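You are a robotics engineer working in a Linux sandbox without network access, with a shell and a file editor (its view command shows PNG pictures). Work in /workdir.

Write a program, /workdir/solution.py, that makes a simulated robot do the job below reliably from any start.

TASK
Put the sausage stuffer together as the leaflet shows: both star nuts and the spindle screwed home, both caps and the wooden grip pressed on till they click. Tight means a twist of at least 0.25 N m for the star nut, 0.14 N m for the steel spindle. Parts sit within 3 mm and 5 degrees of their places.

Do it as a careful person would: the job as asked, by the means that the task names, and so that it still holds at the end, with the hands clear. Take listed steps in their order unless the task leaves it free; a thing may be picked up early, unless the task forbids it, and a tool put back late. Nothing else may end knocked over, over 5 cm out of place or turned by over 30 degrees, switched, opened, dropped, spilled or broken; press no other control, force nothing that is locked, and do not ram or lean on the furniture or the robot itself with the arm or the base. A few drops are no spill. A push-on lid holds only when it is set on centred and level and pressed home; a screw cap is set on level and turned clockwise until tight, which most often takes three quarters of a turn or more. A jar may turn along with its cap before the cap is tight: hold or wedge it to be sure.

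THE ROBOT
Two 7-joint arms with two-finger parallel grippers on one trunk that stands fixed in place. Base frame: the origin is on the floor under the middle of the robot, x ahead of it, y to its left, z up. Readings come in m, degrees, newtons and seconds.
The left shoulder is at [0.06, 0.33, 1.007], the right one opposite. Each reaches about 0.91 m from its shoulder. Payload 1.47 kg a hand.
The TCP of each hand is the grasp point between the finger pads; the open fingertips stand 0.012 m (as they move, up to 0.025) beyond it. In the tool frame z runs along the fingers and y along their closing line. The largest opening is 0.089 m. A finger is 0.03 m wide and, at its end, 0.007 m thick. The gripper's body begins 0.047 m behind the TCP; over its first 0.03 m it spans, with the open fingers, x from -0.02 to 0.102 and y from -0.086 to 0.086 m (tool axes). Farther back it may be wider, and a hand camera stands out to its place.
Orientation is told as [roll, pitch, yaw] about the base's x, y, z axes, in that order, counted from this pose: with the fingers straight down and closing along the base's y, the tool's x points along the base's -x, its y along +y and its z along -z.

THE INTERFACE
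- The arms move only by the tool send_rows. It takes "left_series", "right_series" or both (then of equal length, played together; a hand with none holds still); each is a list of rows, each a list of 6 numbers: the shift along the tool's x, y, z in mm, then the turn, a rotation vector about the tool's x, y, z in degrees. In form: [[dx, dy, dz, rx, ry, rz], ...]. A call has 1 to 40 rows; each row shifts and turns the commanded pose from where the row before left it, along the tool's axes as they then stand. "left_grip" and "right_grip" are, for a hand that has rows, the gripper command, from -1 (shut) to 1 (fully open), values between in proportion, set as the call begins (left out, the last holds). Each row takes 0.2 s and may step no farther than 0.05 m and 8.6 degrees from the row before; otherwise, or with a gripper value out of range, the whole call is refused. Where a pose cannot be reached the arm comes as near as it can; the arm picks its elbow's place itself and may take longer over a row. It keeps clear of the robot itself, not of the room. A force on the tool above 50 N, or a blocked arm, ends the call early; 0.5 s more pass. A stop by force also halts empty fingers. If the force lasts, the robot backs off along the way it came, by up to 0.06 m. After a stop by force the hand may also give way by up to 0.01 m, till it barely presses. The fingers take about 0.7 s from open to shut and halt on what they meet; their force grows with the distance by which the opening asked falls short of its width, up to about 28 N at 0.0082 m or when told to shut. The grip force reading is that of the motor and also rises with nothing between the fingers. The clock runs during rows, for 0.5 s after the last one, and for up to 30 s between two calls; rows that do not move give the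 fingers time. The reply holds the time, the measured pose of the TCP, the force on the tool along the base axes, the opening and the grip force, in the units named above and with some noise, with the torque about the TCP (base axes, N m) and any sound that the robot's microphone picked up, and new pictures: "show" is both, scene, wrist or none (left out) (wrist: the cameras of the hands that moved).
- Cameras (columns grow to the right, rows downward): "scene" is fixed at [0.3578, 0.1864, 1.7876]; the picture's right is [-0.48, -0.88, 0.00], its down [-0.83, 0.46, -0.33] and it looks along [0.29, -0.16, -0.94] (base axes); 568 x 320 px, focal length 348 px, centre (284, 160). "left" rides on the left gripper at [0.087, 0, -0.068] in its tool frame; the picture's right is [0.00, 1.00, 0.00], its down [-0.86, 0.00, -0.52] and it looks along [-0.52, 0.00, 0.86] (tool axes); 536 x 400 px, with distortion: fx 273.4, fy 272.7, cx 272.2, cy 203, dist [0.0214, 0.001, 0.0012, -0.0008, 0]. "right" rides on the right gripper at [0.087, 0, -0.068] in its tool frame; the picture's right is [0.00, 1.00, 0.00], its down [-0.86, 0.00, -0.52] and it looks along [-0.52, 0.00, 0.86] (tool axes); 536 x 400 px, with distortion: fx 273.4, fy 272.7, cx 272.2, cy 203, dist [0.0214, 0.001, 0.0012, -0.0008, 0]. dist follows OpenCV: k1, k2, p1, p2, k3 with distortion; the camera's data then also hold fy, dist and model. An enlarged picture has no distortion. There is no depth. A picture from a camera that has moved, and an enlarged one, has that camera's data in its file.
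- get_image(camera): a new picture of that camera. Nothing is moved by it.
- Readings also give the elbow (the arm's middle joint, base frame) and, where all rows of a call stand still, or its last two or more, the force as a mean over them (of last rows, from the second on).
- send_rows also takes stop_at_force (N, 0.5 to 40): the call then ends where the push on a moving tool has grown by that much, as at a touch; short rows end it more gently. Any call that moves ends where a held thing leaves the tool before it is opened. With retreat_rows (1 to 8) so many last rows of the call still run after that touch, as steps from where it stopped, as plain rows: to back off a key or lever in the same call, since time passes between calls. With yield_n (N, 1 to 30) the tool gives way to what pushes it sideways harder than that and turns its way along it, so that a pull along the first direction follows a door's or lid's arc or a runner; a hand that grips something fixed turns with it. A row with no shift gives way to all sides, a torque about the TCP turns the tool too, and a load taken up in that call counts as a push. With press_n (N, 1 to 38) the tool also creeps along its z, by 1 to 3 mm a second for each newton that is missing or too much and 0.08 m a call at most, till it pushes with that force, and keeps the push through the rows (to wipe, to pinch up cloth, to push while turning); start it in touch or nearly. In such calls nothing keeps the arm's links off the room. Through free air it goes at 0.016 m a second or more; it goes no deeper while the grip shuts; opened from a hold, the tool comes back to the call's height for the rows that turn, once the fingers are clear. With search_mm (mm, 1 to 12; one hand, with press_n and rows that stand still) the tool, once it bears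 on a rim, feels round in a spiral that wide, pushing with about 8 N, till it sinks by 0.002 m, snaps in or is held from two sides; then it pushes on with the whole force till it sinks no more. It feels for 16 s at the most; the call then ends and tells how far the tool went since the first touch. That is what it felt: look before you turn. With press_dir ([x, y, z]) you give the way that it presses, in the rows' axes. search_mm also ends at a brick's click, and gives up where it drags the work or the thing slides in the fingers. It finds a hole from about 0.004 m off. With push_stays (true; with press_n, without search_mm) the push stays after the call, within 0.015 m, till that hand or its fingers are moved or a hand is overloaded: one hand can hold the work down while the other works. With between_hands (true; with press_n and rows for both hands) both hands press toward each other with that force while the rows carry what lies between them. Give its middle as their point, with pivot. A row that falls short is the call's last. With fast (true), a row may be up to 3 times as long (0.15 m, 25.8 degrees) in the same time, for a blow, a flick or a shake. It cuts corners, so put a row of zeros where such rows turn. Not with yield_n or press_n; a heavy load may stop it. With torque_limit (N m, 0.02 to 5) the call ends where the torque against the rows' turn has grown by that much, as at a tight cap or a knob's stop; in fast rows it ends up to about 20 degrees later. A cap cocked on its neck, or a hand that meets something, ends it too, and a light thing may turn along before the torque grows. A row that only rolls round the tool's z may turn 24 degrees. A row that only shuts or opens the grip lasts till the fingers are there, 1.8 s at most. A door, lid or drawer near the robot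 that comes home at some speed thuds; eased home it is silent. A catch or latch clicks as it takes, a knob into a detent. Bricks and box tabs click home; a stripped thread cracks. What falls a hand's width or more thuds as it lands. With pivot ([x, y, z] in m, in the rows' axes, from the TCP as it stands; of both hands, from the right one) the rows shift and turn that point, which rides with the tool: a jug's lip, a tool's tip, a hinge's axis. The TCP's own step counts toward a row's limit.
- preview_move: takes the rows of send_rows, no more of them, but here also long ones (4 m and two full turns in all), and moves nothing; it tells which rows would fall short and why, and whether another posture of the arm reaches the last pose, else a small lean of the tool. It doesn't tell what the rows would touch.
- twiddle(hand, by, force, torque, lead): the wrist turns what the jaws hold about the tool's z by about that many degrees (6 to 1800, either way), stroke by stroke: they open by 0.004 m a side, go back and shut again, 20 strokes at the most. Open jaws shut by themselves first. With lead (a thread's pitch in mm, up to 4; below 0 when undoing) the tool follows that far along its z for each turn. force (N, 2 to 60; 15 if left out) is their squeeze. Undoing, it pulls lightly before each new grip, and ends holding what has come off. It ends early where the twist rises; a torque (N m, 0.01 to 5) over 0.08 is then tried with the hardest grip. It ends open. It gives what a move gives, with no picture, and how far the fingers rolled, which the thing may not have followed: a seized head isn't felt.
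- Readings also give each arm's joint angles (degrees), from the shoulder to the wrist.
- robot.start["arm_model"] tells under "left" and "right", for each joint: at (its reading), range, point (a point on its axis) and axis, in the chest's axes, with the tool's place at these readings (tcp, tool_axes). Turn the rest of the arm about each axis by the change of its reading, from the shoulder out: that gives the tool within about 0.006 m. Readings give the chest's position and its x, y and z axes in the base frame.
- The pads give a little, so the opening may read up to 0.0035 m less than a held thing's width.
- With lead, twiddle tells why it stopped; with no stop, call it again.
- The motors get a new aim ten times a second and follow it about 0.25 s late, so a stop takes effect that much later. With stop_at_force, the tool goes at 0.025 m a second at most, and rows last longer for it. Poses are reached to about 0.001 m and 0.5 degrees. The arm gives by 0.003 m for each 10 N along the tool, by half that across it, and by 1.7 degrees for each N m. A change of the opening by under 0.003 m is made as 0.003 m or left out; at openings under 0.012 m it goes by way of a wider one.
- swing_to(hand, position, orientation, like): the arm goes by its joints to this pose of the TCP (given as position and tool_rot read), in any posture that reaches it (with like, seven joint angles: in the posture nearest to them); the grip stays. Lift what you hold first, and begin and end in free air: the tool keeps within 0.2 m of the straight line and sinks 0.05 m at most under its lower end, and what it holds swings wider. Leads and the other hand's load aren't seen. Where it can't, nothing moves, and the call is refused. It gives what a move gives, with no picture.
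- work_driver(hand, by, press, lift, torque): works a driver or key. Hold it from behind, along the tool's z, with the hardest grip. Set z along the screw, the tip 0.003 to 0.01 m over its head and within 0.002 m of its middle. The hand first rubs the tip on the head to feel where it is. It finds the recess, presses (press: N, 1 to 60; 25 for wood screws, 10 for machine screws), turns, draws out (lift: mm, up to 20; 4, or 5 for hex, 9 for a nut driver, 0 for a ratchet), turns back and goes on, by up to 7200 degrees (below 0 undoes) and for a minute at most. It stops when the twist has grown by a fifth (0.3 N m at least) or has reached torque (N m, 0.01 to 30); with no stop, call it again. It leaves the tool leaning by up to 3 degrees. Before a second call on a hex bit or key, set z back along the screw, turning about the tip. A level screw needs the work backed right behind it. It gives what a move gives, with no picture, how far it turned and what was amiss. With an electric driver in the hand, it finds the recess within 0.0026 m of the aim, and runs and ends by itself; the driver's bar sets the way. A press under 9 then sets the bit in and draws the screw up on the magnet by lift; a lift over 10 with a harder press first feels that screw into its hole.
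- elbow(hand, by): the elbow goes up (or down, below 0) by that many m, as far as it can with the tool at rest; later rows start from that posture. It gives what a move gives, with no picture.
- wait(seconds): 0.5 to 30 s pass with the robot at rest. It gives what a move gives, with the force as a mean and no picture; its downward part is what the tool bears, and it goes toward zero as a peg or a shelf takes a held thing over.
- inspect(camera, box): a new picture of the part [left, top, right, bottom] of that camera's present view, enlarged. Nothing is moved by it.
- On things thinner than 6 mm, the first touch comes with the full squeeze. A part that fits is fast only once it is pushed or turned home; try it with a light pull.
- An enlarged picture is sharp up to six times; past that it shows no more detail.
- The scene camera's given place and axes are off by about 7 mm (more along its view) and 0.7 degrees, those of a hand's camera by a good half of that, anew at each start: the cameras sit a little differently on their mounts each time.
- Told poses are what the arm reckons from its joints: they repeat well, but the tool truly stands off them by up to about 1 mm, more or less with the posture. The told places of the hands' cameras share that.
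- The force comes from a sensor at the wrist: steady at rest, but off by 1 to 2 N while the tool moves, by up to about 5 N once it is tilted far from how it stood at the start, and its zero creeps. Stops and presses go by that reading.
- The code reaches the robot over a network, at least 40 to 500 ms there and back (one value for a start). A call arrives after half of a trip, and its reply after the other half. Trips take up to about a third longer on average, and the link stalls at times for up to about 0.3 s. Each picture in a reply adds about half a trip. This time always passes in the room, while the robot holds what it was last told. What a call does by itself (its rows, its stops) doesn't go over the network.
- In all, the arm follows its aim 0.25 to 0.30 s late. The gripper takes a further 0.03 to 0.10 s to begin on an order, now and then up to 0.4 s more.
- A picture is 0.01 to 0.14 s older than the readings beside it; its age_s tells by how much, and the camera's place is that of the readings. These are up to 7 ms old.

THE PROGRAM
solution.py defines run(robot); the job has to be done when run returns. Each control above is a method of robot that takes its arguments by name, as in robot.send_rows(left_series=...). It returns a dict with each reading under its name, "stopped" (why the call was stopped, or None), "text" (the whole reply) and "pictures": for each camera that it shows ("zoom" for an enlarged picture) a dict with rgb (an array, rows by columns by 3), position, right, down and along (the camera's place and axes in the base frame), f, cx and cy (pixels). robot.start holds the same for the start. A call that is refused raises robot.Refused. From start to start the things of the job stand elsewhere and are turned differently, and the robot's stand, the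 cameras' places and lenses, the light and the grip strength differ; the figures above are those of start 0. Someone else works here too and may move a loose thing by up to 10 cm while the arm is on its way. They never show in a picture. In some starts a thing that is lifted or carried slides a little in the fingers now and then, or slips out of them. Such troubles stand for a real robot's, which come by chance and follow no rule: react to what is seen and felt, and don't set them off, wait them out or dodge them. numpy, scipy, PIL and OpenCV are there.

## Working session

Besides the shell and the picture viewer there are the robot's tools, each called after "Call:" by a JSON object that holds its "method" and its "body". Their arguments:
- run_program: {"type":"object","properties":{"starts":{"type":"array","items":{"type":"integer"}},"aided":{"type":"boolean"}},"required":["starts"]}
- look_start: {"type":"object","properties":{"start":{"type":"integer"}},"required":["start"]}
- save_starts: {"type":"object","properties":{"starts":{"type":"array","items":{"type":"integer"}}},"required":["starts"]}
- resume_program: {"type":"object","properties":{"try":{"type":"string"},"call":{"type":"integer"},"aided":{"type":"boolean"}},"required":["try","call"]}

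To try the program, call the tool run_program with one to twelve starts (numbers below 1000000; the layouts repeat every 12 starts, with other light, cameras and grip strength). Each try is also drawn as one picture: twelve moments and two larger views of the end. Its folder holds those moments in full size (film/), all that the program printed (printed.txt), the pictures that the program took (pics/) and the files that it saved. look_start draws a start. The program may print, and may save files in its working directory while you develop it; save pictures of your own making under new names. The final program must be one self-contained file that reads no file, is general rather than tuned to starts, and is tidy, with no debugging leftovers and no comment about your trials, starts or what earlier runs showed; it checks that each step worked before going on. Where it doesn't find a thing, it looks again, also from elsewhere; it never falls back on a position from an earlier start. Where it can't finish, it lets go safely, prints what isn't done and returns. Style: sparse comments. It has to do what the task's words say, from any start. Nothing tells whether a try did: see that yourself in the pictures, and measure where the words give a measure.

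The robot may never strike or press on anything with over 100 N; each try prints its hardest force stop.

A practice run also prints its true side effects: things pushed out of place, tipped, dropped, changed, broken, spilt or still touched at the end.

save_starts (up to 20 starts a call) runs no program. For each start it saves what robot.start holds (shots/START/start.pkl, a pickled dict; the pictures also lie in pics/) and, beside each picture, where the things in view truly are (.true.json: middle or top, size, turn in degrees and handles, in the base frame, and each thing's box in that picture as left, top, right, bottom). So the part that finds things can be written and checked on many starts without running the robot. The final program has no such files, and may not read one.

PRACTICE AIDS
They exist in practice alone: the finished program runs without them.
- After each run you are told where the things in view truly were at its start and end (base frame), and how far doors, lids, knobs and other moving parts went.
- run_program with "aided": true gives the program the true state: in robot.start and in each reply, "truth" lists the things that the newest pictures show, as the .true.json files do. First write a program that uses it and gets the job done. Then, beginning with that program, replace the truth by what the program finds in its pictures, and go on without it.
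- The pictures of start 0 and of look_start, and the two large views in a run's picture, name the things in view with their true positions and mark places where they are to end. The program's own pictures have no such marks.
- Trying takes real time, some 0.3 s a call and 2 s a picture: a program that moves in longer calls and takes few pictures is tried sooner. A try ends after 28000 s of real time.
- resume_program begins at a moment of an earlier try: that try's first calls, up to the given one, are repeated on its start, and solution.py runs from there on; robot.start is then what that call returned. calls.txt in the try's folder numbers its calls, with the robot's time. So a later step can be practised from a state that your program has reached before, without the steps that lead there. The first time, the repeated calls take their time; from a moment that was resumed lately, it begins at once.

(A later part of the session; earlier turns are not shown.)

Call:
{"method": "run_program", "body": {"starts": [159,162,164,165,166,167], "aided": true}}

```text
start 159: the program ran to its end; ended at 1810 s after 1074 calls; force stops 0; side effects: none; picture: runs/029_start159/film.png
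truly, at the start (base frame, m): stuffer base middle [0.504, 0.512, 0.805], turned 59.0 degrees; filled canister middle [0.277, 0.708, 0.778], turned -45.0 degrees; white nozzle middle [0.22, 0.799, 0.745], turned -45.0 degrees; white piston middle [0.344, 0.599, 0.746], turned -63.0 degrees; green crossbar middle [0.636, 0.29, 0.744], turned -45.0 degrees; spacer tube middle [0.661, 0.371, 0.793], turned -45.0 degrees; spacer tube middle [0.711, 0.322, 0.793], turned -45.0 degrees; black handwheel middle [0.138, 0.711, 0.741], turned -45.0 degrees; star nut middle [0.688, 0.474, 0.73], turned 53.0 degrees; star nut middle [0.552, 0.29, 0.738], turned -105.0 degrees; yellow vent cap middle [0.82, 0.329, 0.733], turned 43.0 degrees; steel spindle middle [0.785, 0.219, 0.783], turned -45.0 degrees; red wheel cap middle [0.597, 0.146, 0.731], turned 127.0 degrees; wooden grip middle [0.684, 0.114, 0.748], turned -1.0 degrees; press parts board middle [0.668, 0.265, 0.739], turned -45.0 degrees
truly, at the end (base frame, m): stuffer base middle [0.504, 0.512, 0.805], turned 59.0 degrees; filled canister middle [0.495, 0.519, 0.786], turned 58.0 degrees; white nozzle middle [0.583, 0.462, 0.763], turned 58.0 degrees; white piston middle [0.505, 0.512, 0.824], turned 57.0 degrees; green crossbar middle [0.504, 0.513, 0.882], turned 59.0 degrees; spacer tube middle [0.545, 0.581, 0.801], turned -31.0 degrees; spacer tube middle [0.462, 0.444, 0.801], turned -31.0 degrees; black handwheel middle [0.504, 0.513, 0.925], turned 21.0 degrees; star nut middle [0.462, 0.444, 0.89], turned 47.0 degrees; star nut middle [0.545, 0.581, 0.89], turned -71.0 degrees; yellow vent cap middle [0.52, 0.535, 0.833], turned -111.0 degrees; steel spindle middle [0.504, 0.513, 0.878], turned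 -164.0 degrees; red wheel cap middle [0.51, 0.498, 0.933], turned -47.0 degrees; wooden grip middle [0.684, 0.114, 0.748], turned -1.0 degrees
Looking again: the spindle is not where it was
Looking again: the red cap did not go in
Looking again: the red cap is not where it was
Looking again: the red cap is not where it was
Looking again: the red cap is not where it was
Looking again: the red cap is not where it was
left ['red cap', 'wooden grip']

start 162: the program ran to its end; ended at 1806 s after 810 calls; force stops 0; side effects: none; picture: runs/029_start162/film.png
truly, at the start (base frame, m): stuffer base middle [0.659, 0.096, 0.805], turned 9.0 degrees; filled canister middle [0.682, 0.399, 0.778], turned -88.0 degrees; white nozzle middle [0.713, 0.511, 0.74], turned 138.0 degrees; white piston middle [0.553, 0.277, 0.746], turned 71.0 degrees; green crossbar middle [0.655, -0.145, 0.744], turned -90.0 degrees; spacer tube middle [0.73, -0.105, 0.793], turned -90.0 degrees; spacer tube middle [0.73, -0.175, 0.793], turned -90.0 degrees; black handwheel middle [0.582, 0.496, 0.741], turned -88.0 degrees; star nut middle [0.828, -0.058, 0.73], turned 142.0 degrees; star nut middle [0.535, -0.128, 0.73], turned -151.0 degrees; yellow vent cap middle [0.804, -0.31, 0.733], turned -88.0 degrees; steel spindle middle [0.551, -0.307, 0.738], turned 135.0 degrees; red wheel cap middle [0.695, -0.158, 0.737], turned 97.0 degrees; wooden grip middle [0.754, -0.251, 0.748], turned 103.0 degrees; canister board middle [0.645, 0.398, 0.728], turned -88.0 degrees
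truly, at the end (base frame, m): stuffer base middle [0.659, 0.096, 0.805], turned 10.0 degrees; filled canister middle [0.657, 0.107, 0.786], turned 10.0 degrees; white nozzle middle [0.675, 0.004, 0.763], turned 10.0 degrees; white piston middle [0.659, 0.095, 0.824], turned 11.0 degrees; green crossbar middle [0.659, 0.095, 0.882], turned 9.0 degrees; spacer tube middle [0.58, 0.083, 0.801], turned -73.0 degrees; spacer tube middle [0.737, 0.109, 0.801], turned -36.0 degrees; black handwheel middle [0.659, 0.095, 0.925], turned 128.0 degrees; star nut middle [0.58, 0.083, 0.89], turned 179.0 degrees; star nut middle [0.738, 0.109, 0.89], turned 146.0 degrees; steel spindle middle [0.659, 0.095, 0.878], turned 131.0 degrees; red wheel cap middle [0.659, 0.095, 0.933], turned 167.0 degrees; wooden grip middle [0.634, 0.126, 0.944], turned 149.0 degrees
left []

start 164: the program ran to its end; ended at 1222 s after 572 calls; force stops 0; side effects: none; picture: runs/029_start164/film.png
truly, at the start (base frame, m): stuffer base middle [0.688, 0.111, 0.805], turned -90.0 degrees; filled canister middle [0.697, 0.405, 0.778], turned -90.0 degrees; white nozzle middle [0.8, 0.451, 0.733], turned -173.0 degrees; white piston middle [0.553, 0.37, 0.746], turned 164.0 degrees; green crossbar middle [0.655, -0.145, 0.744], turned -90.0 degrees; spacer tube middle [0.73, -0.105, 0.793], turned -90.0 degrees; spacer tube middle [0.73, -0.175, 0.793], turned -90.0 degrees; black handwheel middle [0.6, 0.505, 0.741], turned -90.0 degrees; star nut middle [0.532, -0.074, 0.73], turned -72.0 degrees; star nut middle [0.591, -0.186, 0.738], turned -146.0 degrees; yellow vent cap middle [0.738, -0.299, 0.741], turned 66.0 degrees; steel spindle middle [0.664,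 -0.298, 0.741], turned 48.0 degrees; red wheel cap middle [0.548, -0.242, 0.737], turned 10.0 degrees; wooden grip middle [0.808, -0.238, 0.74], turned -10.0 degrees; press parts board middle [0.66, -0.185, 0.739], turned -90.0 degrees
truly, at the end (base frame, m): stuffer base middle [0.69, 0.112, 0.805], turned -88.0 degrees; filled canister middle [0.702, 0.113, 0.786], turned -88.0 degrees; white piston middle [0.691, 0.112, 0.824], turned -89.0 degrees; green crossbar middle [0.655, -0.145, 0.744], turned -90.0 degrees; spacer tube middle [0.73, -0.105, 0.793], turned -90.0 degrees; spacer tube middle [0.692, 0.031, 0.801], turned -170.0 degrees; black handwheel middle [0.6, 0.505, 0.741], turned -90.0 degrees; star nut middle [0.532, -0.074, 0.73], turned -72.0 degrees; star nut middle [0.591, -0.186, 0.738], turned -146.0 degrees; yellow vent cap middle [0.691, 0.085, 0.833], turned -36.0 degrees; steel spindle middle [0.664, -0.298, 0.741], turned 48.0 degrees; red wheel cap middle [0.548, -0.242, 0.737], turned 10.0 degrees; wooden grip middle [0.808, -0.238, 0.74], turned -10.0 degrees; press parts board middle [0.66, -0.185, 0.739], turned -90.0 degrees; leaflet middle [1.018, 0.06, 0.853], turned -101.0 degrees; canister board middle [0.66, 0.405, 0.728], turned -90.0 degrees
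Looking again: the left arm found no way
Looking again: the tube is not down on its seat
Looking again: the tube is not where it was
Looking again: the tube is not where it was
Looking again: the tube is not where it was
Looking again: the tube is not where it was

start 165: the program ran to its end; ended at 1859 s after 890 calls; force stops 0; side effects: none; picture: runs/029_start165/film.png
truly, at the start (base frame, m): stuffer base middle [0.715, 0.11, 0.805], turned -90.0 degrees; filled canister middle [0.696, 0.408, 0.778], turned -88.0 degrees; white nozzle middle [0.715, 0.514, 0.745], turned -88.0 degrees; white piston middle [0.571, 0.259, 0.746], turned 68.0 degrees; green crossbar middle [0.817, -0.018, 0.736], turned -88.0 degrees; spacer tube middle [0.731, -0.107, 0.793], turned -89.0 degrees; spacer tube middle [0.732, -0.177, 0.793], turned -89.0 degrees; black handwheel middle [0.595, 0.505, 0.741], turned -88.0 degrees; star nut middle [0.553, -0.025, 0.73], turned 67.0 degrees; star nut middle [0.563, -0.124, 0.738], turned 5.0 degrees; yellow vent cap middle [0.631, -0.3, 0.741], turned -61.0 degrees; steel spindle middle [0.717, -0.253, 0.741], turned 120.0 degrees; red wheel cap middle [0.671, -0.147, 0.737], turned 81.0 degrees; wooden grip middle [0.815, -0.308, 0.74], turned -3.0 degrees; press parts board middle [0.662, -0.188, 0.739], turned -89.0 degrees; canister board middle [0.659, 0.407, 0.728], turned -88.0 degrees
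truly, at the end (base frame, m): stuffer base middle [0.715, 0.11, 0.805], turned -90.0 degrees; filled canister middle [0.727, 0.111, 0.786], turned -89.0 degrees; white nozzle middle [0.623, 0.108, 0.763], turned -89.0 degrees; white piston middle [0.716, 0.11, 0.824], turned -88.0 degrees; green crossbar middle [0.715, 0.11, 0.882], turned -90.0 degrees; spacer tube middle [0.714, 0.03, 0.801], turned -128.0 degrees; spacer tube middle [0.715, 0.19, 0.801], turned -101.0 degrees; black handwheel middle [0.715, 0.11, 0.925], turned 145.0 degrees; star nut middle [0.715, 0.19, 0.89], turned 154.0 degrees; star nut middle [0.714, 0.03, 0.89], turned -22.0 degrees; steel spindle middle [0.715, 0.11, 0.878], turned 58.0 degrees; red wheel cap middle [0.715, 0.11, 0.933], turned 118.0 degrees; wooden grip middle [0.682, 0.133, 0.944], turned -46.0 degrees
left []

start 166: the program ran to its end; ended at 1889 s after 973 calls; force stops 0; side effects: none; picture: runs/029_start166/film.png
truly, at the start (base frame, m): stuffer base middle [0.687, 0.103, 0.805], turned -88.0 degrees; filled canister middle [0.687, 0.402, 0.778], turned -91.0 degrees; white nozzle middle [0.713, 0.506, 0.745], turned -91.0 degrees; white piston middle [0.617, 0.282, 0.746], turned 159.0 degrees; green crossbar middle [0.655, -0.145, 0.744], turned -90.0 degrees; spacer tube middle [0.73, -0.105, 0.793], turned -90.0 degrees; spacer tube middle [0.73, -0.175, 0.793], turned -90.0 degrees; black handwheel middle [0.593, 0.504, 0.741], turned -91.0 degrees; star nut middle [0.585, -0.12, 0.738], turned 168.0 degrees; star nut middle [0.709, -0.048, 0.738], turned -176.0 degrees; yellow vent cap middle [0.692, -0.242, 0.741], turned 149.0 degrees; steel spindle middle [0.555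, -0.294, 0.738], turned 117.0 degrees; red wheel cap middle [0.547, -0.049, 0.737], turned -32.0 degrees; wooden grip middle [0.761, -0.26, 0.748], turned 133.0 degrees; press parts board middle [0.66, -0.185, 0.739], turned -90.0 degrees
truly, at the end (base frame, m): stuffer base middle [0.688, 0.104, 0.805], turned -87.0 degrees; filled canister middle [0.701, 0.104, 0.786], turned -87.0 degrees; white nozzle middle [0.596, 0.099, 0.763], turned -87.0 degrees; white piston middle [0.689, 0.103, 0.824], turned -87.0 degrees; green crossbar middle [0.688, 0.105, 0.882], turned -87.0 degrees; spacer tube middle [0.693, 0.024, 0.801], turned -2.0 degrees; spacer tube middle [0.685, 0.184, 0.801], turned -162.0 degrees; black handwheel middle [0.688, 0.105, 0.925], turned 154.0 degrees; star nut middle [0.684, 0.184, 0.89], turned -159.0 degrees; star nut middle [0.693, 0.024, 0.89], turned 165.0 degrees; yellow vent cap middle [0.69, 0.076, 0.833], turned 67.0 degrees; steel spindle middle [0.688, 0.105, 0.878], turned 155.0 degrees; red wheel cap middle [0.688, 0.105, 0.933], turned -16.0 degrees; wooden grip middle [0.653, 0.122, 0.944], turned 75.0 degrees
Looking again: the left arm found no way
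Looking again: the star nut was not gripped
left []

start 167: the program ran to its end; ended at 1866 s after 1022 calls; force stops 0; side effects: none; picture: runs/029_start167/film.png
truly, at the start (base frame, m): stuffer base middle [0.476, 0.501, 0.805], turned 62.0 degrees; filled canister middle [0.277, 0.708, 0.778], turned -45.0 degrees; white nozzle middle [0.216, 0.811, 0.74], turned -158.0 degrees; white piston middle [0.273, 0.544, 0.746], turned 88.0 degrees; green crossbar middle [0.658, 0.297, 0.744], turned 133.0 degrees; spacer tube middle [0.661, 0.371, 0.793], turned -45.0 degrees; spacer tube middle [0.711, 0.322, 0.793], turned -45.0 degrees; black handwheel middle [0.151, 0.641, 0.741], turned 63.0 degrees; star nut middle [0.692, 0.468, 0.73], turned 106.0 degrees; star nut middle [0.547, 0.232, 0.738], turned 148.0 degrees; yellow vent cap middle [0.645, 0.14, 0.741], turned 42.0 degrees; steel spindle middle [0.748, 0.173, 0.741], turned 16.0 degrees; red wheel cap middle [0.605, 0.252, 0.737], turned 126.0 degrees; wooden grip middle [0.665, 0.174, 0.748], turned -43.0 degrees; canister board middle [0.251, 0.682, 0.728], turned -45.0 degrees; press parts board middle [0.668, 0.265, 0.739], turned -45.0 degrees
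truly, at the end (base frame, m): stuffer base middle [0.476, 0.501, 0.805], turned 62.0 degrees; filled canister middle [0.467, 0.506, 0.786], turned 62.0 degrees; white nozzle middle [0.559, 0.457, 0.763], turned 62.0 degrees; white piston middle [0.478, 0.5, 0.824], turned 61.0 degrees; green crossbar middle [0.476, 0.501, 0.882], turned -118.0 degrees; black handwheel middle [0.476, 0.501, 0.925], turned 68.0 degrees; star nut middle [0.514, 0.571, 0.89], turned 98.0 degrees; star nut middle [0.438, 0.43, 0.89], turned 153.0 degrees; yellow vent cap middle [0.491, 0.524, 0.833], turned -155.0 degrees; steel spindle middle [0.476, 0.501, 0.878], turned -23.0 degrees; red wheel cap middle [0.476, 0.501, 0.933], turned 149.0 degrees; wooden grip middle [0.491, 0.538, 0.944], turned 33.0 degrees
Looking again: the nozzle slipped out of the fingers
Looking again: the left camera could not be brought to bear
Looking again: the left camera could not be brought to bear
Looking again: the left camera could not be brought to bear
left []
```

```bash
cd /workdir; sed -n '/fit spindle/,$p' runs/029_start159/out.txt | cut -c1-200; echo; echo; sed -n '/fit nozzle/,$p' runs/029_start164/out.txt | cut -c1-200
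```

```text
== ck 542 fit spindle [1019s]
  see spindle r72 0.55 0.55 [-0.9  0.2 -0.1] err [ 0.6 -0.2 -0.1] tilt 0.0/0 yaw 134.4/-45
 pick spindle left cost 2.3 tilt 15 call 548
  see spindle r73 0.36 0.36 [-0.1 -0.   0. ] err [ 1.1 -1.  -0.1] tilt 0.0/0 yaw 135.7/-45
  hold r74 0.42 w30.7 [-0.7  0.4 -0.8] [-0.2 -0.2  0.1] err [ 1.3 -0.4  1. ] tilt 0.3/1 yaw 136.0/-45
  hold r75 0.56 w30.7 [ 0.  -0.5 -0.3] [0.5 0.9 0.2] err [-0.9 -0.4  1.2] tilt 1.1/1 yaw 13.9/-167
  hold r76 0.57 w30.7 [ 0.2 -0.1 -0.2] [ 0.2 -0.2  0.3] err [-0.1 -0.8  1.6] tilt 0.4/1 yaw 13.7/-167
  see crossbar r77 0.79 0.77 [-0.1 -0.1 -0. ] err [ 0.3 -0.9 -0.2] tilt 0.2/0 yaw -31.1/59
== ck 573 insert spindle [1055s]
 lower calls 573 1 off [-0.3  0.5 11.6]
  see spindle r78 0.53 0.53 [0.2 0.3 0. ] err [ 0.7 -1.1 -0. ] tilt 0.2/0 yaw 13.4/-167
 tighten 594 11 False
 tighten 642 3 True
 screw 576 71 
 over spindle r79 views 2 sup 0.55 dz 0.9 err [ 0.6 -1.  -0. ] tilt 0.2/0 yaw 16.7/-164
== ck 652 fit handwheel [1257s]
  see handwheel r80 0.64 0.64 [-0.4  0.2 -0.1] err [ 1.   0.1 -0.2] tilt 0.0/0 yaw -45.0/-45
 pick handwheel left cost 0.4 tilt 0 call 658
  see handwheel r81 0.53 0.51 [-0.1  0.1 -0. ] err [ 0.6 -0.4 -0.3] tilt 0.0/0 yaw -44.7/-45
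  hold r82 0.60 w5.6 [-0.9 -0.1  0.5] [-0.3  0.5 -0.1] err [ 0.8  0.1 -0.4] tilt 0.4/0 yaw -44.8/-45
  hold r83 0.61 w5.6 [0. 0. 0.] [-0.3 -0.1  0. ] err [-0.2 -0.5 -0.2] tilt 0.6/0 yaw 17.0/17
  hold r84 0.62 w5.6 [ 0.  0. -0.] [ 0.1 -0.   0.1] err [ 0.7 -0.4  0.4] tilt 0.4/0 yaw 16.4/16
  see spindle r85 0.59 0.59 [0.1 0.  0. ] err [ 1. -1. -0.] tilt 0.2/0 yaw 16.5/-164
== ck 683 insert handwheel [1298s]
 lower calls 683 1 off [0.2 0.8 0.7]
 over handwheel r86 views 1 sup 0.60 dz 0.9 err [ 0.7 -0.8 -1.2] tilt 0.2/0 yaw 17.7/18
== ck 688 fit red cap [1306s]
  see red cap r87 0.62 0.56 [-0.7  0.4  0.5] err [0.5 0.1 0.8] tilt 86.9/86 yaw 179.0/127
 pick red cap left cost 4.4 tilt 7 call 694
  see red cap r88 0.51 0.51 [-0. -0. -0.] err [ 0.2 -0.4  0.8] tilt 86.9/86 yaw 178.9/127
  hold r89 0.66 w21.6 [-0.1 -0.   0.1] [ 0.   0.2 -0.6] err [ 0.2 -0.6  0.2] tilt 87.0/87 yaw -179.7/132
  hold r90 0.65 w21.6 [-0.1  0.1  0.1] [ 0.1 -0.2  0. ] err [ 1.  -1.2  1.1] tilt 0.4/0 yaw -73.5/137
  hold r91 0.65 w21.6 [-0.1 -0.1  0.1] [-0.   0.   0.1] err [ 1.2 -1.   1.2] tilt 0.1/0 yaw -73.1/137
  see spindle r92 0.19 0.19 [0. 0. 0.] err [ 6.1 -4.6 -0. ] tilt 0.2/0 yaw 16.6/-164
TROUBLE the spindle is not where it was measure:1524 < approach:1492 < offer:1661 < fit:1802
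== ck 718 trouble [1346s]
  hold r93 0.66 w21.6 [-0.   0.1  0. ] [-0.1  0.  -0.1] err [ 0.8 -0.7 -0.7] tilt 86.2/86 yaw -85.0/174
 set_down 719 6 
 let_go 718 7 
 swing left 756 1 True
mount left [ 1.5  1.8 -5.7] [-0.1  4.9 -3.5] 0.89
survey r94 missing [] off []
== ck 763 fit red cap [1398s]
 swing left 764 1 True
  see red cap r95 0.71 0.67 [ 0.2 -0.5  0.1] err [1.3 0.8 0.1] tilt 89.8/90 yaw -153.9/-180
 pick red cap left cost 4.4 tilt 10 call 771
  see red cap r96 0.63 0.62 [ 0.1 -0.2 -0. ] err [0.7 0.6 0.1] tilt 89.8/90 yaw -155.5/-180
  hold r97 0.65 w21.6 [-0.4  0.   0.2] [-0.   0.2  0. ] err [ 0.3 -0.3 -0.1] tilt 90.0/90 yaw -175.5/180
  hold r98 0.64 w21.6 [-0.1 -0.   0.2] [0.  0.1 0. ] err [ 0.1 -0.9  1.1] tilt 0.3/0 yaw -73.4/140
  hold r99 0.64 w21.6 [-0.1  0.   0.1] [-0.1  0.   0. ] err [ 0.3 -1.5  1. ] tilt 0.3/0 yaw -73.3/140
  see spindle r100 0.49 0.49 [ 0.5 -0.6  0. ] err [ 1.6 -9.1  0. ] tilt 0.2/0 yaw 16.9/-164
== ck 796 insert red cap [1448s]
  hold r101 0.35 w21.6 [-20.    0.1   8.2] [  0.  -25.3   0.9] err [  3.8 -11.6  19.2] tilt 25.4/0 yaw -73.5/141
 SHORT 801 (0.00615532340873258, 0.9546605144685216) [ 60.6  21.7 -17.2 102.5 -41.9  88.4 -50.8] clock: 1468.0
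left_position: [0.5002, 0.5257, 0.9593]
left_tool_rot: [-1.0, -56.0, -71.9]
left_force: [8.4, -10.2, 0.9]
left_torque: [-0.25, -0.06, -0.12]
left_gripper_width: 0.0216
left_grasp_force: 
  hold r102 0.77 w21.6 [18.8 -0.  -6.8] [ 0.1 -2.2 -1.1] err [ 0.8 -0.9  0.3] tilt 2.7/3 yaw -75.7/138
 lower calls 796 30 off [-0.3  3.3 10.3]
TROUBLE the red cap did not go in lower:1684 < insert:1719 < fit:1803
== ck 826 trouble [1499s]
  hold r103 0.71 w21.6 [ 0.5 -0.  -0.3] [ 0.   1.6 -0.2] err [0.1 0.4 0.7] tilt 91.4/90 yaw 108.1/180
 set_down 827 6 
 let_go 826 7 
mount left [ 1.5  1.8 -5.7] [-0.1  4.9 -3.5] 0.89
survey r104 missing [] off []
== ck 869 fit red cap [1559s]
  see red cap r105 0.67 0.58 [1.9 1.2 0. ] err [0.7 0.9 0.6] tilt 86.9/86 yaw -48.5/170
 pick red cap left cost 4.4 tilt 7 call 875
  see red cap r106 0.60 0.51 [ 0. -0. -0.] err [0.1 0.5 0.6] tilt 86.9/86 yaw -49.3/170
  hold r107 0.68 w22.1 [ 0.4 -0.   0.2] [-0.1  1.9 -1.4] err [ 0.3  0.1 -0.4] tilt 88.6/89 yaw -24.1/180
  hold r108 0.67 w21.6 [0.  0.  0.1] [-0.1  0.2 -0.5] err [-0.5  1.3  0.7] tilt 0.7/0 yaw 107.1/-41
  hold r109 0.69 w21.6 [-0.1 -0.   0.1] [ 0.1 -0.1 -0.1] err [-0.3  0.5  1. ] tilt 0.5/0 yaw 106.6/-41
  see spindle r110 0.39 0.31 [-2.4  5.7  0. ] err [-1.3  2.7  0. ] tilt 0.2/0 yaw 16.6/-164
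== ck 901 insert red cap [1614s]
  hold r111 0.34 w21.6 [-18.4   0.1  12. ] [ -0.  -24.7   0.2] err [-3.2 14.9 17.4] tilt 24.5/0 yaw 106.2/-41
  hold r112 0.52 w21.6 [15.1  0.2 -9.1] [-0.  -2.2  0.3] err [-0.5  3.9  1.3] tilt 2.2/4 yaw 103.6/-46
 lower calls 901 22 off [  4.4 -10.8   3.9]
 press 923 12 31.400000000000002
TROUBLE the red cap is not where it was measure:1524 < approach:1492 < hover:1567 < push_home:1731 < fit:1807
== ck 941 trouble [1684s]
 let_go 941 1 
mount left [ 1.5  1.8 -5.7] [-0.1  4.9 -3.5] 0.90
survey r113 missing [] off []
== ck 978 fit red cap [1725s]
  see red cap r114 0.11 0.11 [0. 0. 0.] err [-7.4 17.8  2.3] tilt 0.2/11 yaw 106.6/-47
TROUBLE the red cap is not where it was measure:1524 < approach:1492 < hover:1567 < push_home:1731 < fit:1807
== ck 985 trouble [1740s]
 let_go 985 1 
 swing left 1017 1 True
mount left [ 1.5  1.8 -5.7] [-0.1  4.9 -3.5] 0.88
survey r115 missing [] off []
== ck 1024 fit red cap [1784s]
TROUBLE the red cap is not where it was measure:1524 < approach:1492 < hover:1567 < push_home:1731 < fit:1807
== ck 1028 trouble [1795s]
 let_go 1028 1 
mount left [ 1.5  1.8 -5.7] [-0.1  4.9 -3.5] 0.87
survey r116 missing [] off []
== ck 1065 fit red cap [1834s]
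  see red cap r117 0.13 0.13 [0. 0. 0.] err [-7.4 17.8  2.3] tilt 0.2/11 yaw 106.6/-47
TROUBLE the red cap is not where it was measure:1524 < approach:1492 < hover:1567 < push_home:1731 < fit:1807
== ck 1072 trouble [1846s]
 let_go 1072 1 
LEFT ['red cap', 'wooden grip']
end call 1074 [1849s, cpu 178s, 428 MB]


== ck 149 fit nozzle [359s]
  see nozzle r14 0.70 0.70 [ 0.2 -0.2  0. ] err [-0.4 -0.2 -0.7] tilt 95.8/6 yaw -84.5/-173
 pick nozzle left cost 4.3 tilt 16 call 155
  see nozzle r15 0.64 0.64 [-0.3 -0.1  0. ] err [-0.5 -0.6 -0.7] tilt 95.8/6 yaw -84.7/-173
  hold r16 0.67 w20.5 [-0.2 -0.1 -0. ] [-0.1 -0.8 -0.2] err [-0.5 -1.3 -0.7] tilt 96.6/6 yaw -83.3/-173
  hold r17 0.65 w20.5 [ 0.2 -0.2  0.9] [-0.1  1.4  0.4] err [-0.9 -0.5 -1. ] tilt 88.4/0 yaw -177.5/-87
  hold r18 0.59 w20.5 [-0.1  0.1  0.1] [-0.1 -0.2 -0.1] err [-1.1  0.3 -0.5] tilt 90.2/1 yaw 31.4/-88
  see canister r19 0.57 0.53 [-0.4  0.1 -0. ] err [-2.4 -0.3 -0. ] tilt 0.1/0 yaw -88.1/-88
== ck 181 insert nozzle [414s]
 lower calls 181 1 off [ 1.5  0.6 -1.3]
 over nozzle r20 views 1 sup 0.68 dz -1.3 err [-1.9 -0.1  0.9] tilt 90.1/2 yaw 9.8/-88
== ck 186 fit vent cap [423s]
  see piston r21 0.68 0.65 [ 0.7 -0.7 -0. ] err [-0.4 -0.6 -0.2] tilt 0.0/0 yaw 163.6/164
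 pick piston left cost 0.0 tilt 0 call 193
  see piston r22 0.58 0.58 [-0.2  0.1 -0. ] err [-0.4 -0.5 -0.2] tilt 0.0/0 yaw 164.0/164
  hold r23 0.54 w28.1 [-0.2  0.   0.2] [ 0.1 -0.  -0. ] err [-0.4 -0.2 -0.3] tilt 0.2/0 yaw 164.1/164
  hold r24 0.57 w28.1 [ 0.1 -0.1 -0.1] [-0.  -0.   0.1] err [-0.6 -0.9 -0.8] tilt 0.2/0 yaw 119.7/119
 set_down 207 6 
  see piston r25 0.65 0.60 [-0.   0.9 -1.4] err [ 0.1  0.3 -1.4] tilt 0.6/0 yaw 120.7/120
  see vent cap r26 0.73 0.73 [-0.9 -0.6  0. ] err [1. 1. 0.] tilt 0.0/0 yaw -2.1/66
 pick vent cap right cost 1.7 tilt 0 call 226
  see vent cap r27 0.74 0.73 [-0.3 -0.2  0. ] err [0.6 0.7 0. ] tilt 0.0/0 yaw -1.6/66
  hold r28 0.71 w14.0 [ 0.2 -0.1  0.6] [ 0.5  0.2 -0.1] err [ 0.8  1.1 -0. ] tilt 0.7/0 yaw -1.4/67
  hold r29 0.61 w14.0 [-0.3  0.2  0.4] [-0.4  0.6  0.1] err [-0.2 -0.  -0.1] tilt 0.9/0 yaw 105.4/174
  hold r30 0.57 w14.0 [-0.3 -0.1  0.2] [ 0.2  0.2 -0. ] err [ 0.  -0.1 -0.1] tilt 0.8/1 yaw 105.1/173
  see piston r31 0.39 0.39 [0.1 0.2 0. ] err [-0.1  0.9 -1.4] tilt 0.6/0 yaw 119.5/120
== ck 251 insert vent cap [535s]
 lower calls 251 1 off [0.8 0.1 1.9]
 press 252 4 10.1
 over vent cap r32 views 1 sup 0.53 dz 0.7 err [ 0.3 -0.2 -1.1] tilt 0.6/0 yaw 107.4/173
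== ck 260 fit piston [545s]
  see piston r33 0.60 0.60 [1.7 0.8 1.3] err [ 0.4  0.9 -0.1] tilt 0.0/0 yaw 121.2/119
 pick piston left cost 0.7 tilt 0 call 266
  see piston r34 0.58 0.58 [-0.   0.1 -0. ] err [-1.4  0.  -0.1] tilt 0.0/0 yaw 120.6/119
  hold r35 0.59 w28.1 [ 0.7 -0.  -0.1] [ 0.1 -0.2  0. ] err [-1.1 -0.5 -0.8] tilt 0.2/0 yaw 120.8/119
  hold r36 0.55 w28.1 [ 0.2  0.  -0.1] [-0.1 -0.1  0.1] err [-0.7 -0.5 -1. ] tilt 0.1/0 yaw -88.1/-89
  hold r37 0.57 w28.1 [ 0.   0.  -0.1] [ 0.  -0.  -0.3] err [-1.2 -0.1 -0.3] tilt 0.1/0 yaw -87.8/-89
  see canister r38 0.43 0.37 [-0.4  0.2 -0. ] err [-1.8  0.  -0.1] tilt 0.0/0 yaw -87.9/-88
== ck 294 insert piston [604s]
 lower calls 294 1 off [ 0.4 -0.2 -0.3]
 over piston r39 views 1 sup 0.60 dz -0.8 err [-1.3  0.1 -0.1] tilt 0.0/0 yaw -87.8/-89
== ck 299 fit tube [612s]
 swing right 301 1 True
  see tube r40 0.78 0.78 [ 0.2 -0.3  0.3] err [1.4 0.9 0.3] tilt 0.4/0 yaw 1.8/-90
 pick tube right cost 2.0 tilt 30 call 308
  see tube r41 0.70 0.70 [ 0.1  0.1 -0. ] err [0.8 1.1 0.3] tilt 0.4/0 yaw 7.0/-90
  hold r42 0.58 w16.7 [ 0.1 -0.2  0.4] [0.2 0.1 0.5] err [0.6 0.6 0.6] tilt 0.4/0 yaw 6.4/-90
  hold r43 0.69 w16.7 [-1.2  0.   1.2] [-0.2  0.4 -0.2] err [0.4 1.1 2.9] tilt 0.4/0 yaw -72.5/-169
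  hold r44 0.59 w16.7 [-0.2 -0.3  0.9] [0.2 0.5 0.3] err [1.3 0.3 1.4] tilt 0.5/0 yaw -73.1/-170
  see base r45 0.46 0.43 [-0.1 -0.2 -0. ] err [ 1.6  2.6 -0.6] tilt 0.1/0 yaw -88.1/-88
== ck 333 insert tube [665s]
 lower calls 333 4 off [-1.2 -1.9  1.6]
 over tube r46 views 3 sup 0.10 dz -0.3 err [2.4 3.1 8.1] tilt 0.1/0 yaw -73.6/-170
TROUBLE the tube is not down on its seat check:1555 < fit:1808
== ck 348 trouble [700s]
 let_go 348 1 
mount right [-3.8 -2.3 -7.5] [3.6 2.  4.1] 0.93
mount left [2.5 1.3 1.9] [-5.4 -0.3  5.9] 0.82
survey r47 missing [] off [('spindle', 'err [ 4.2  4.3 -0.2] tilt 82.6/82 yaw 9.2/48')]
== ck 386 fit tube [759s]
  see tube r48 0.66 0.07 [0. 0. 0.] err [ 1.9  2.9 -0.3] tilt 0.1/0 yaw -73.0/-170
TROUBLE the tube is not where it was measure:1524 < approach:1492 < examine:1501 < fit:1796
== ck 392 trouble [773s]
 let_go 392 1 
mount right [-3.8 -2.3 -7.5] [3.6 2.  4.1] 0.93
mount left [2.5 1.3 1.9] [-5.4 -0.3  5.9] 0.88
survey r49 missing [] off [('spindle', 'err [ 4.2  4.3 -0.2] tilt 82.6/82 yaw 9.2/48')]
== ck 431 fit tube [827s]
  see tube r50 0.59 0.08 [0. 0. 0.] err [ 2.   2.6 -0.2] tilt 0.1/0 yaw -72.1/-170
TROUBLE the tube is not where it was measure:1524 < approach:1492 < examine:1501 < fit:1796
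== ck 437 trouble [842s]
 let_go 437 1 
mount right [-3.8 -2.3 -7.5] [3.6 2.  4.1] 0.92
mount left [2.5 1.3 1.9] [-5.4 -0.3  5.9] 0.84
survey r51 missing [] off [('spindle', 'err [ 4.2  4.3 -0.2] tilt 82.6/82 yaw 9.2/48')]
== ck 476 fit tube [895s]
  see tube r52 0.58 0.06 [0. 0. 0.] err [ 1.8  2.9 -0.1] tilt 0.1/0 yaw -65.8/-170
TROUBLE the tube is not where it was measure:1524 < approach:1492 < examine:1501 < fit:1796
== ck 482 trouble [909s]
 let_go 482 1 
mount right [-3.8 -2.3 -7.5] [3.6 2.  4.1] 0.93
mount left [2.5 1.3 1.9] [-5.4 -0.3  5.9] 0.89
survey r53 missing [] off [('spindle', 'err [ 4.2  4.3 -0.2] tilt 82.6/82 yaw 9.2/48')]
== ck 521 fit tube [964s]
  see tube r54 0.57 0.08 [0. 0. 0.] err [1.7 2.7 0.2] tilt 0.0/0 yaw -75.2/-170
TROUBLE the tube is not where it was measure:1524 < approach:1492 < examine:1501 < fit:1796
== ck 527 trouble [978s]
 let_go 527 1 
mount right [-3.8 -2.3 -7.5] [3.6 2.  4.1] 0.92
mount left [2.5 1.3 1.9] [-5.4 -0.3  5.9] 0.83
survey r55 missing [] off [('spindle', 'err [ 4.2  4.3 -0.2] tilt 82.6/82 yaw 9.2/48')]
== ck 566 fit tube [1033s]
  see tube r56 0.61 0.06 [0. 0. 0.] err [ 1.9  2.7 -0.8] tilt 0.2/0 yaw -72.7/-170
TROUBLE the tube is not where it was measure:1524 < approach:1492 < examine:1501 < fit:1796
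== ck 572 trouble [1047s]
SystemError('troubles') assemble:1818 < run:1970
== ck 572 crash [1047s]
end call 572 [1047s, cpu 191s, 476 MB]
```

```bash
cd /workdir && export OMP_NUM_THREADS=1 OPENBLAS_NUM_THREADS=1 && cat exp/show.py && python3 exp/show.py 029_start159:92 029_start159:100 029_start159:110 029_start159:101 029_start159:111 029_start159:114:1
```

```text
"""show.py run:n[:view] ...  -> v/a.png with the fitted outline"""
exec(open('/workdir/exp/off.py').read())
ims=[]
for a in sys.argv[1:]:
    run,n,*k=a.split(':');b,p,vs,d=rec(run,int(n))
    for q,(fitted,T) in zip(b.parts,d['after']['places']): q.parent,q.place=q.host if fitted else None,T
    arm=[x for x in d['after']['arms'] if x[0]==d['after']['active']][0]
    survey=len(vs)>4
    g=b.others() if survey else b.group(p,arm[3]@arm[6]) if d['held'] is p else [(p.shape,p.pose)]
    for v in ([vs[int(k[0])]] if k else vs): ims.append(draw(v,g,screens=[] if survey or d['held'] is p else b.others(p)+b.group(p,p.pose)[1:]))
sheet(ims,*((2,'v/a.png',(1032,760)) if survey else (min(3,len(ims)),)))
```

View /workdir/v/a.png

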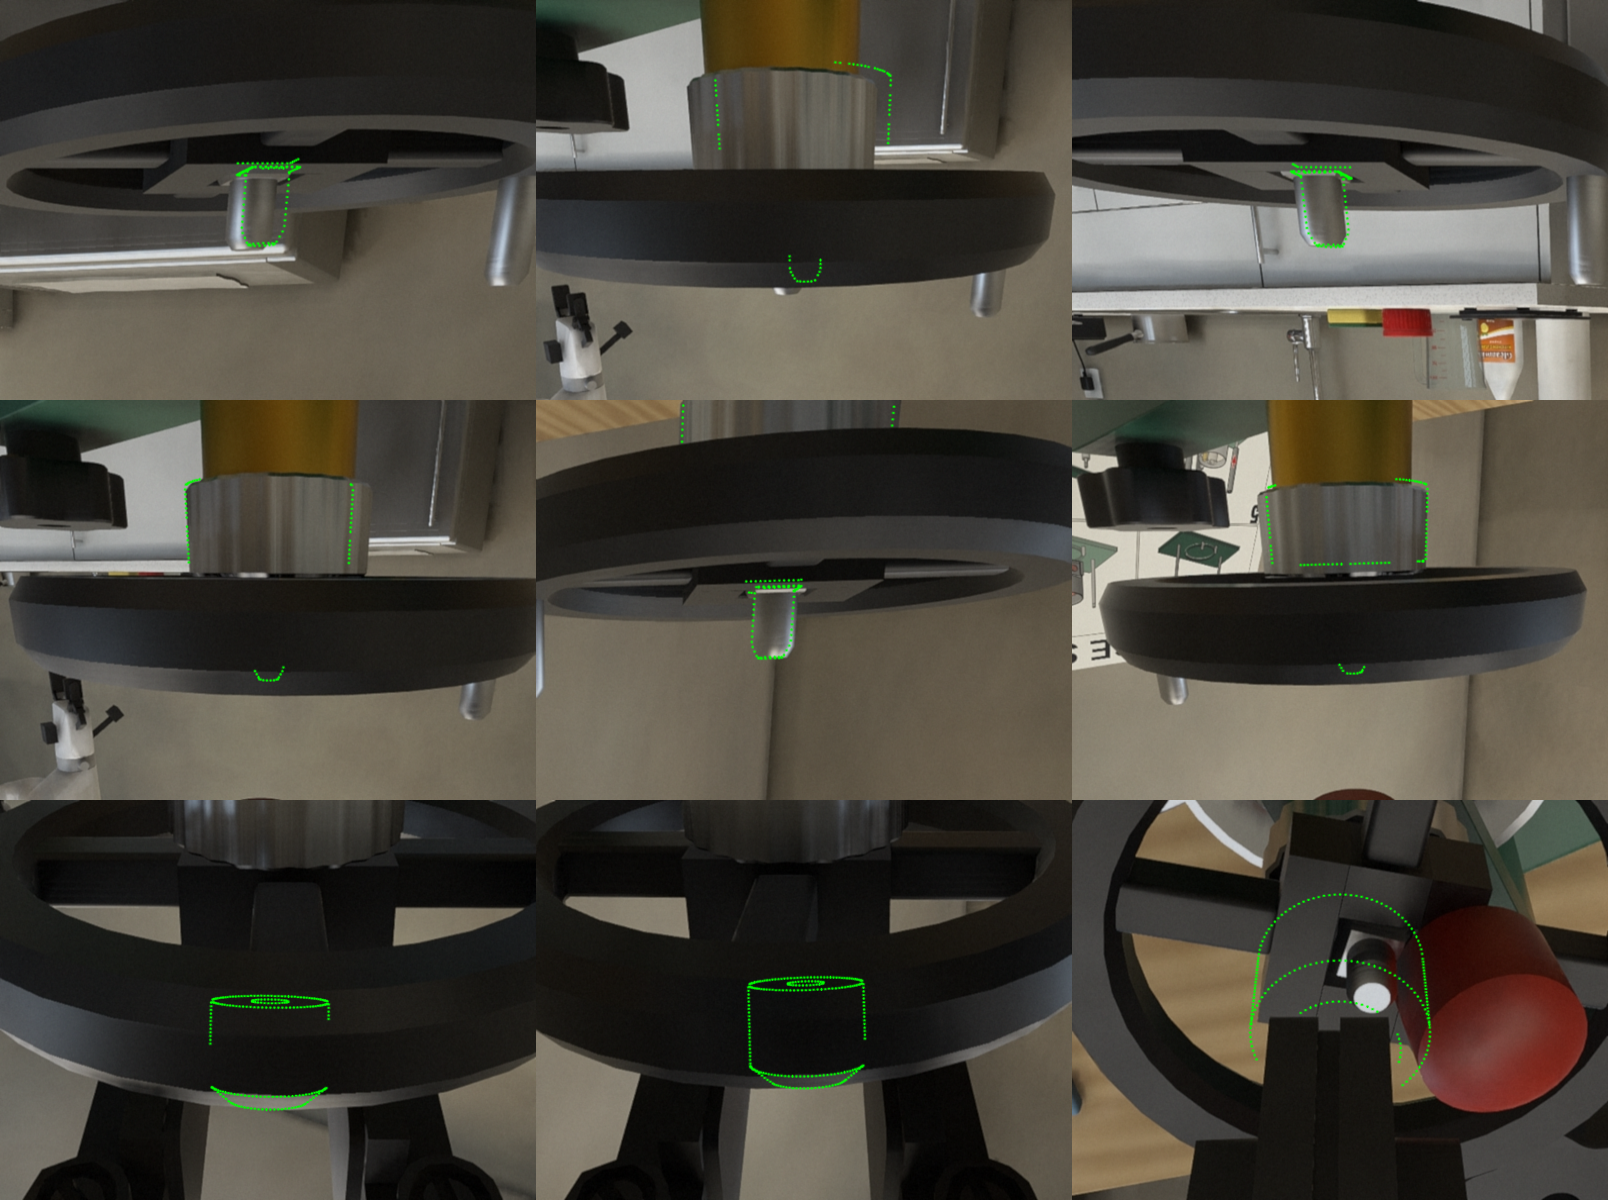

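```bash
cd /workdir && export OMP_NUM_THREADS=1 OPENBLAS_NUM_THREADS=1 && python3 exp/show.py 029_start164:45 029_start164:46 029_start164:48 029_start164:50 && grep -B6 -A8 TROUBLE runs/029_start164/out.txt | head -30 | cut -c1-180;  grep -B7 -A8 TROUBLE runs/029_start166/out.txt | cut -c1-180
```

```text
left_tool_rot: [0.0, 0.7, 124.7]
left_force: [2.3, -6.8, -4.9]
left_torque: [-0.1, -0.03, 0.14]
left_gripper_width: 0.0845
left_grasp_force: 24.7
le
TROUBLE the left arm found no way travel:1419 < approach:1488 < offer:1661 < fit:1802
== ck 68 trouble [222s]
  hold r5 0.23 w84.5 [0. 0. 0.] [ 0. -0.  0.] err [-9.1  8.8 16. ] tilt 0.2/13 yaw -89.9/-88
 set_down 69 6 
 let_go 68 7 
mount right [-3.8 -2.3 -7.5] [3.6 2.  4.1] 0.92
mount left [2.5 1.3 1.9] [-5.4 -0.3  5.9] 0.90
survey r6 missing [] off [('canister', 'err [-6.5  4.5 -0. ] tilt 0.0/0 yaw -90.0/-88'), ('spindle', 'err [ 4.2  4.3 -0.2] tilt 82.6/82 yaw 9.2/48')]
== ck 113 fit canister [301s]
--
  hold r43 0.69 w16.7 [-1.2  0.   1.2] [-0.2  0.4 -0.2] err [0.4 1.1 2.9] tilt 0.4/0 yaw -72.5/-169
  hold r44 0.59 w16.7 [-0.2 -0.3  0.9] [0.2 0.5 0.3] err [1.3 0.3 1.4] tilt 0.5/0 yaw -73.1/-170
  see base r45 0.46 0.43 [-0.1 -0.2 -0. ] err [ 1.6  2.6 -0.6] tilt 0.1/0 yaw -88.1/-88
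== ck 333 insert tube [665s]
 lower calls 333 4 off [-1.2 -1.9  1.6]
 over tube r46 views 3 sup 0.10 dz -0.3 err [2.4 3.1 8.1] tilt 0.1/0 yaw -73.6/-170
TROUBLE the tube is not down on its seat check:1555 < fit:1808
== ck 348 trouble [700s]
 let_go 348 1 
mount right [-3.8 -2.3 -7.5] [3.6 2.  4.1] 0.93
mount left [2.5 1.3 1.9] [-5.4 -0.3  5.9] 0.82
survey r47 missing [] off [('spindle', 'err [ 4.2  4.3 -0.2] tilt 82.6/82 yaw 9.2/48')]
== ck 386 fit tube [759s]
  see tube r48 0.66 0.07 [0. 0. 0.] err [ 1.9  2.9 -0.3] tilt 0.1/0 yaw -73.0/-170
left_position: [0.721, 0.1226, 0.8833]
left_tool_rot: [0.1, 0.2, 126.5]
left_force: [3.2, -8.7, -2.9]
left_torque: [0.06, 0.06, 0.14]
left_gripper_width: 0.0844
left_grasp_force: 27.8
lef
TROUBLE the left arm found no way travel:1419 < approach:1488 < offer:1661 < fit:1802
== ck 68 trouble [203s]
  hold r5 0.21 w84.4 [0. 0. 0.] [ 0. -0. -0.] err [-4.1  1.8 16. ] tilt 0.2/29 yaw -89.6/-92
 set_down 69 6 
 let_go 68 7 
mount right [-2.4 -1.9  0.7] [ 6.1 -2.1  4.9] 0.91
mount left [-1.2  0.1 -8.9] [ 0.7  1.2 -6.6] 0.87
survey r6 missing [] off []
== ck 113 fit canister [279s]
--
 tighten 531 3 True
 screw 483 53 
 over star nut r69 views 2 sup 0.60 dz -1.0 err [-0.  -0.8 -0.4] tilt 0.1/0 yaw 110.8/-159
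== ck 541 fit star nut [973s]
  see star nut r70 0.65 0.63 [-0.7 -1.1  0.1] err [-0.6  0.   0. ] tilt 0.0/0 yaw 33.8/-176
 pick star nut right cost 1.0 tilt 10 call 547
  see star nut r71 0.53 0.53 [ 1.   1.1 -0. ] err [0.4 1.1 0. ] tilt 0.0/0 yaw 34.0/-176
TROUBLE the star nut was not gripped grip:1581 < pick:1586 < fit:1801
== ck 560 trouble [997s]
 let_go 560 2 
mount right [-2.4 -1.9  0.7] [ 6.1 -2.1  4.9] 0.93
mount left [-1.2  0.1 -8.9] [ 0.7  1.2 -6.6] 0.83
survey r72 missing [] off []
== ck 599 fit star nut [1040s]
  see star nut r73 0.68 0.68 [ 0.1 -1.2  0.1] err [-0.3  0.6 -0. ] tilt 0.0/0 yaw 35.4/-174
 pick star nut left cost 0.6 tilt 10 call 606
```

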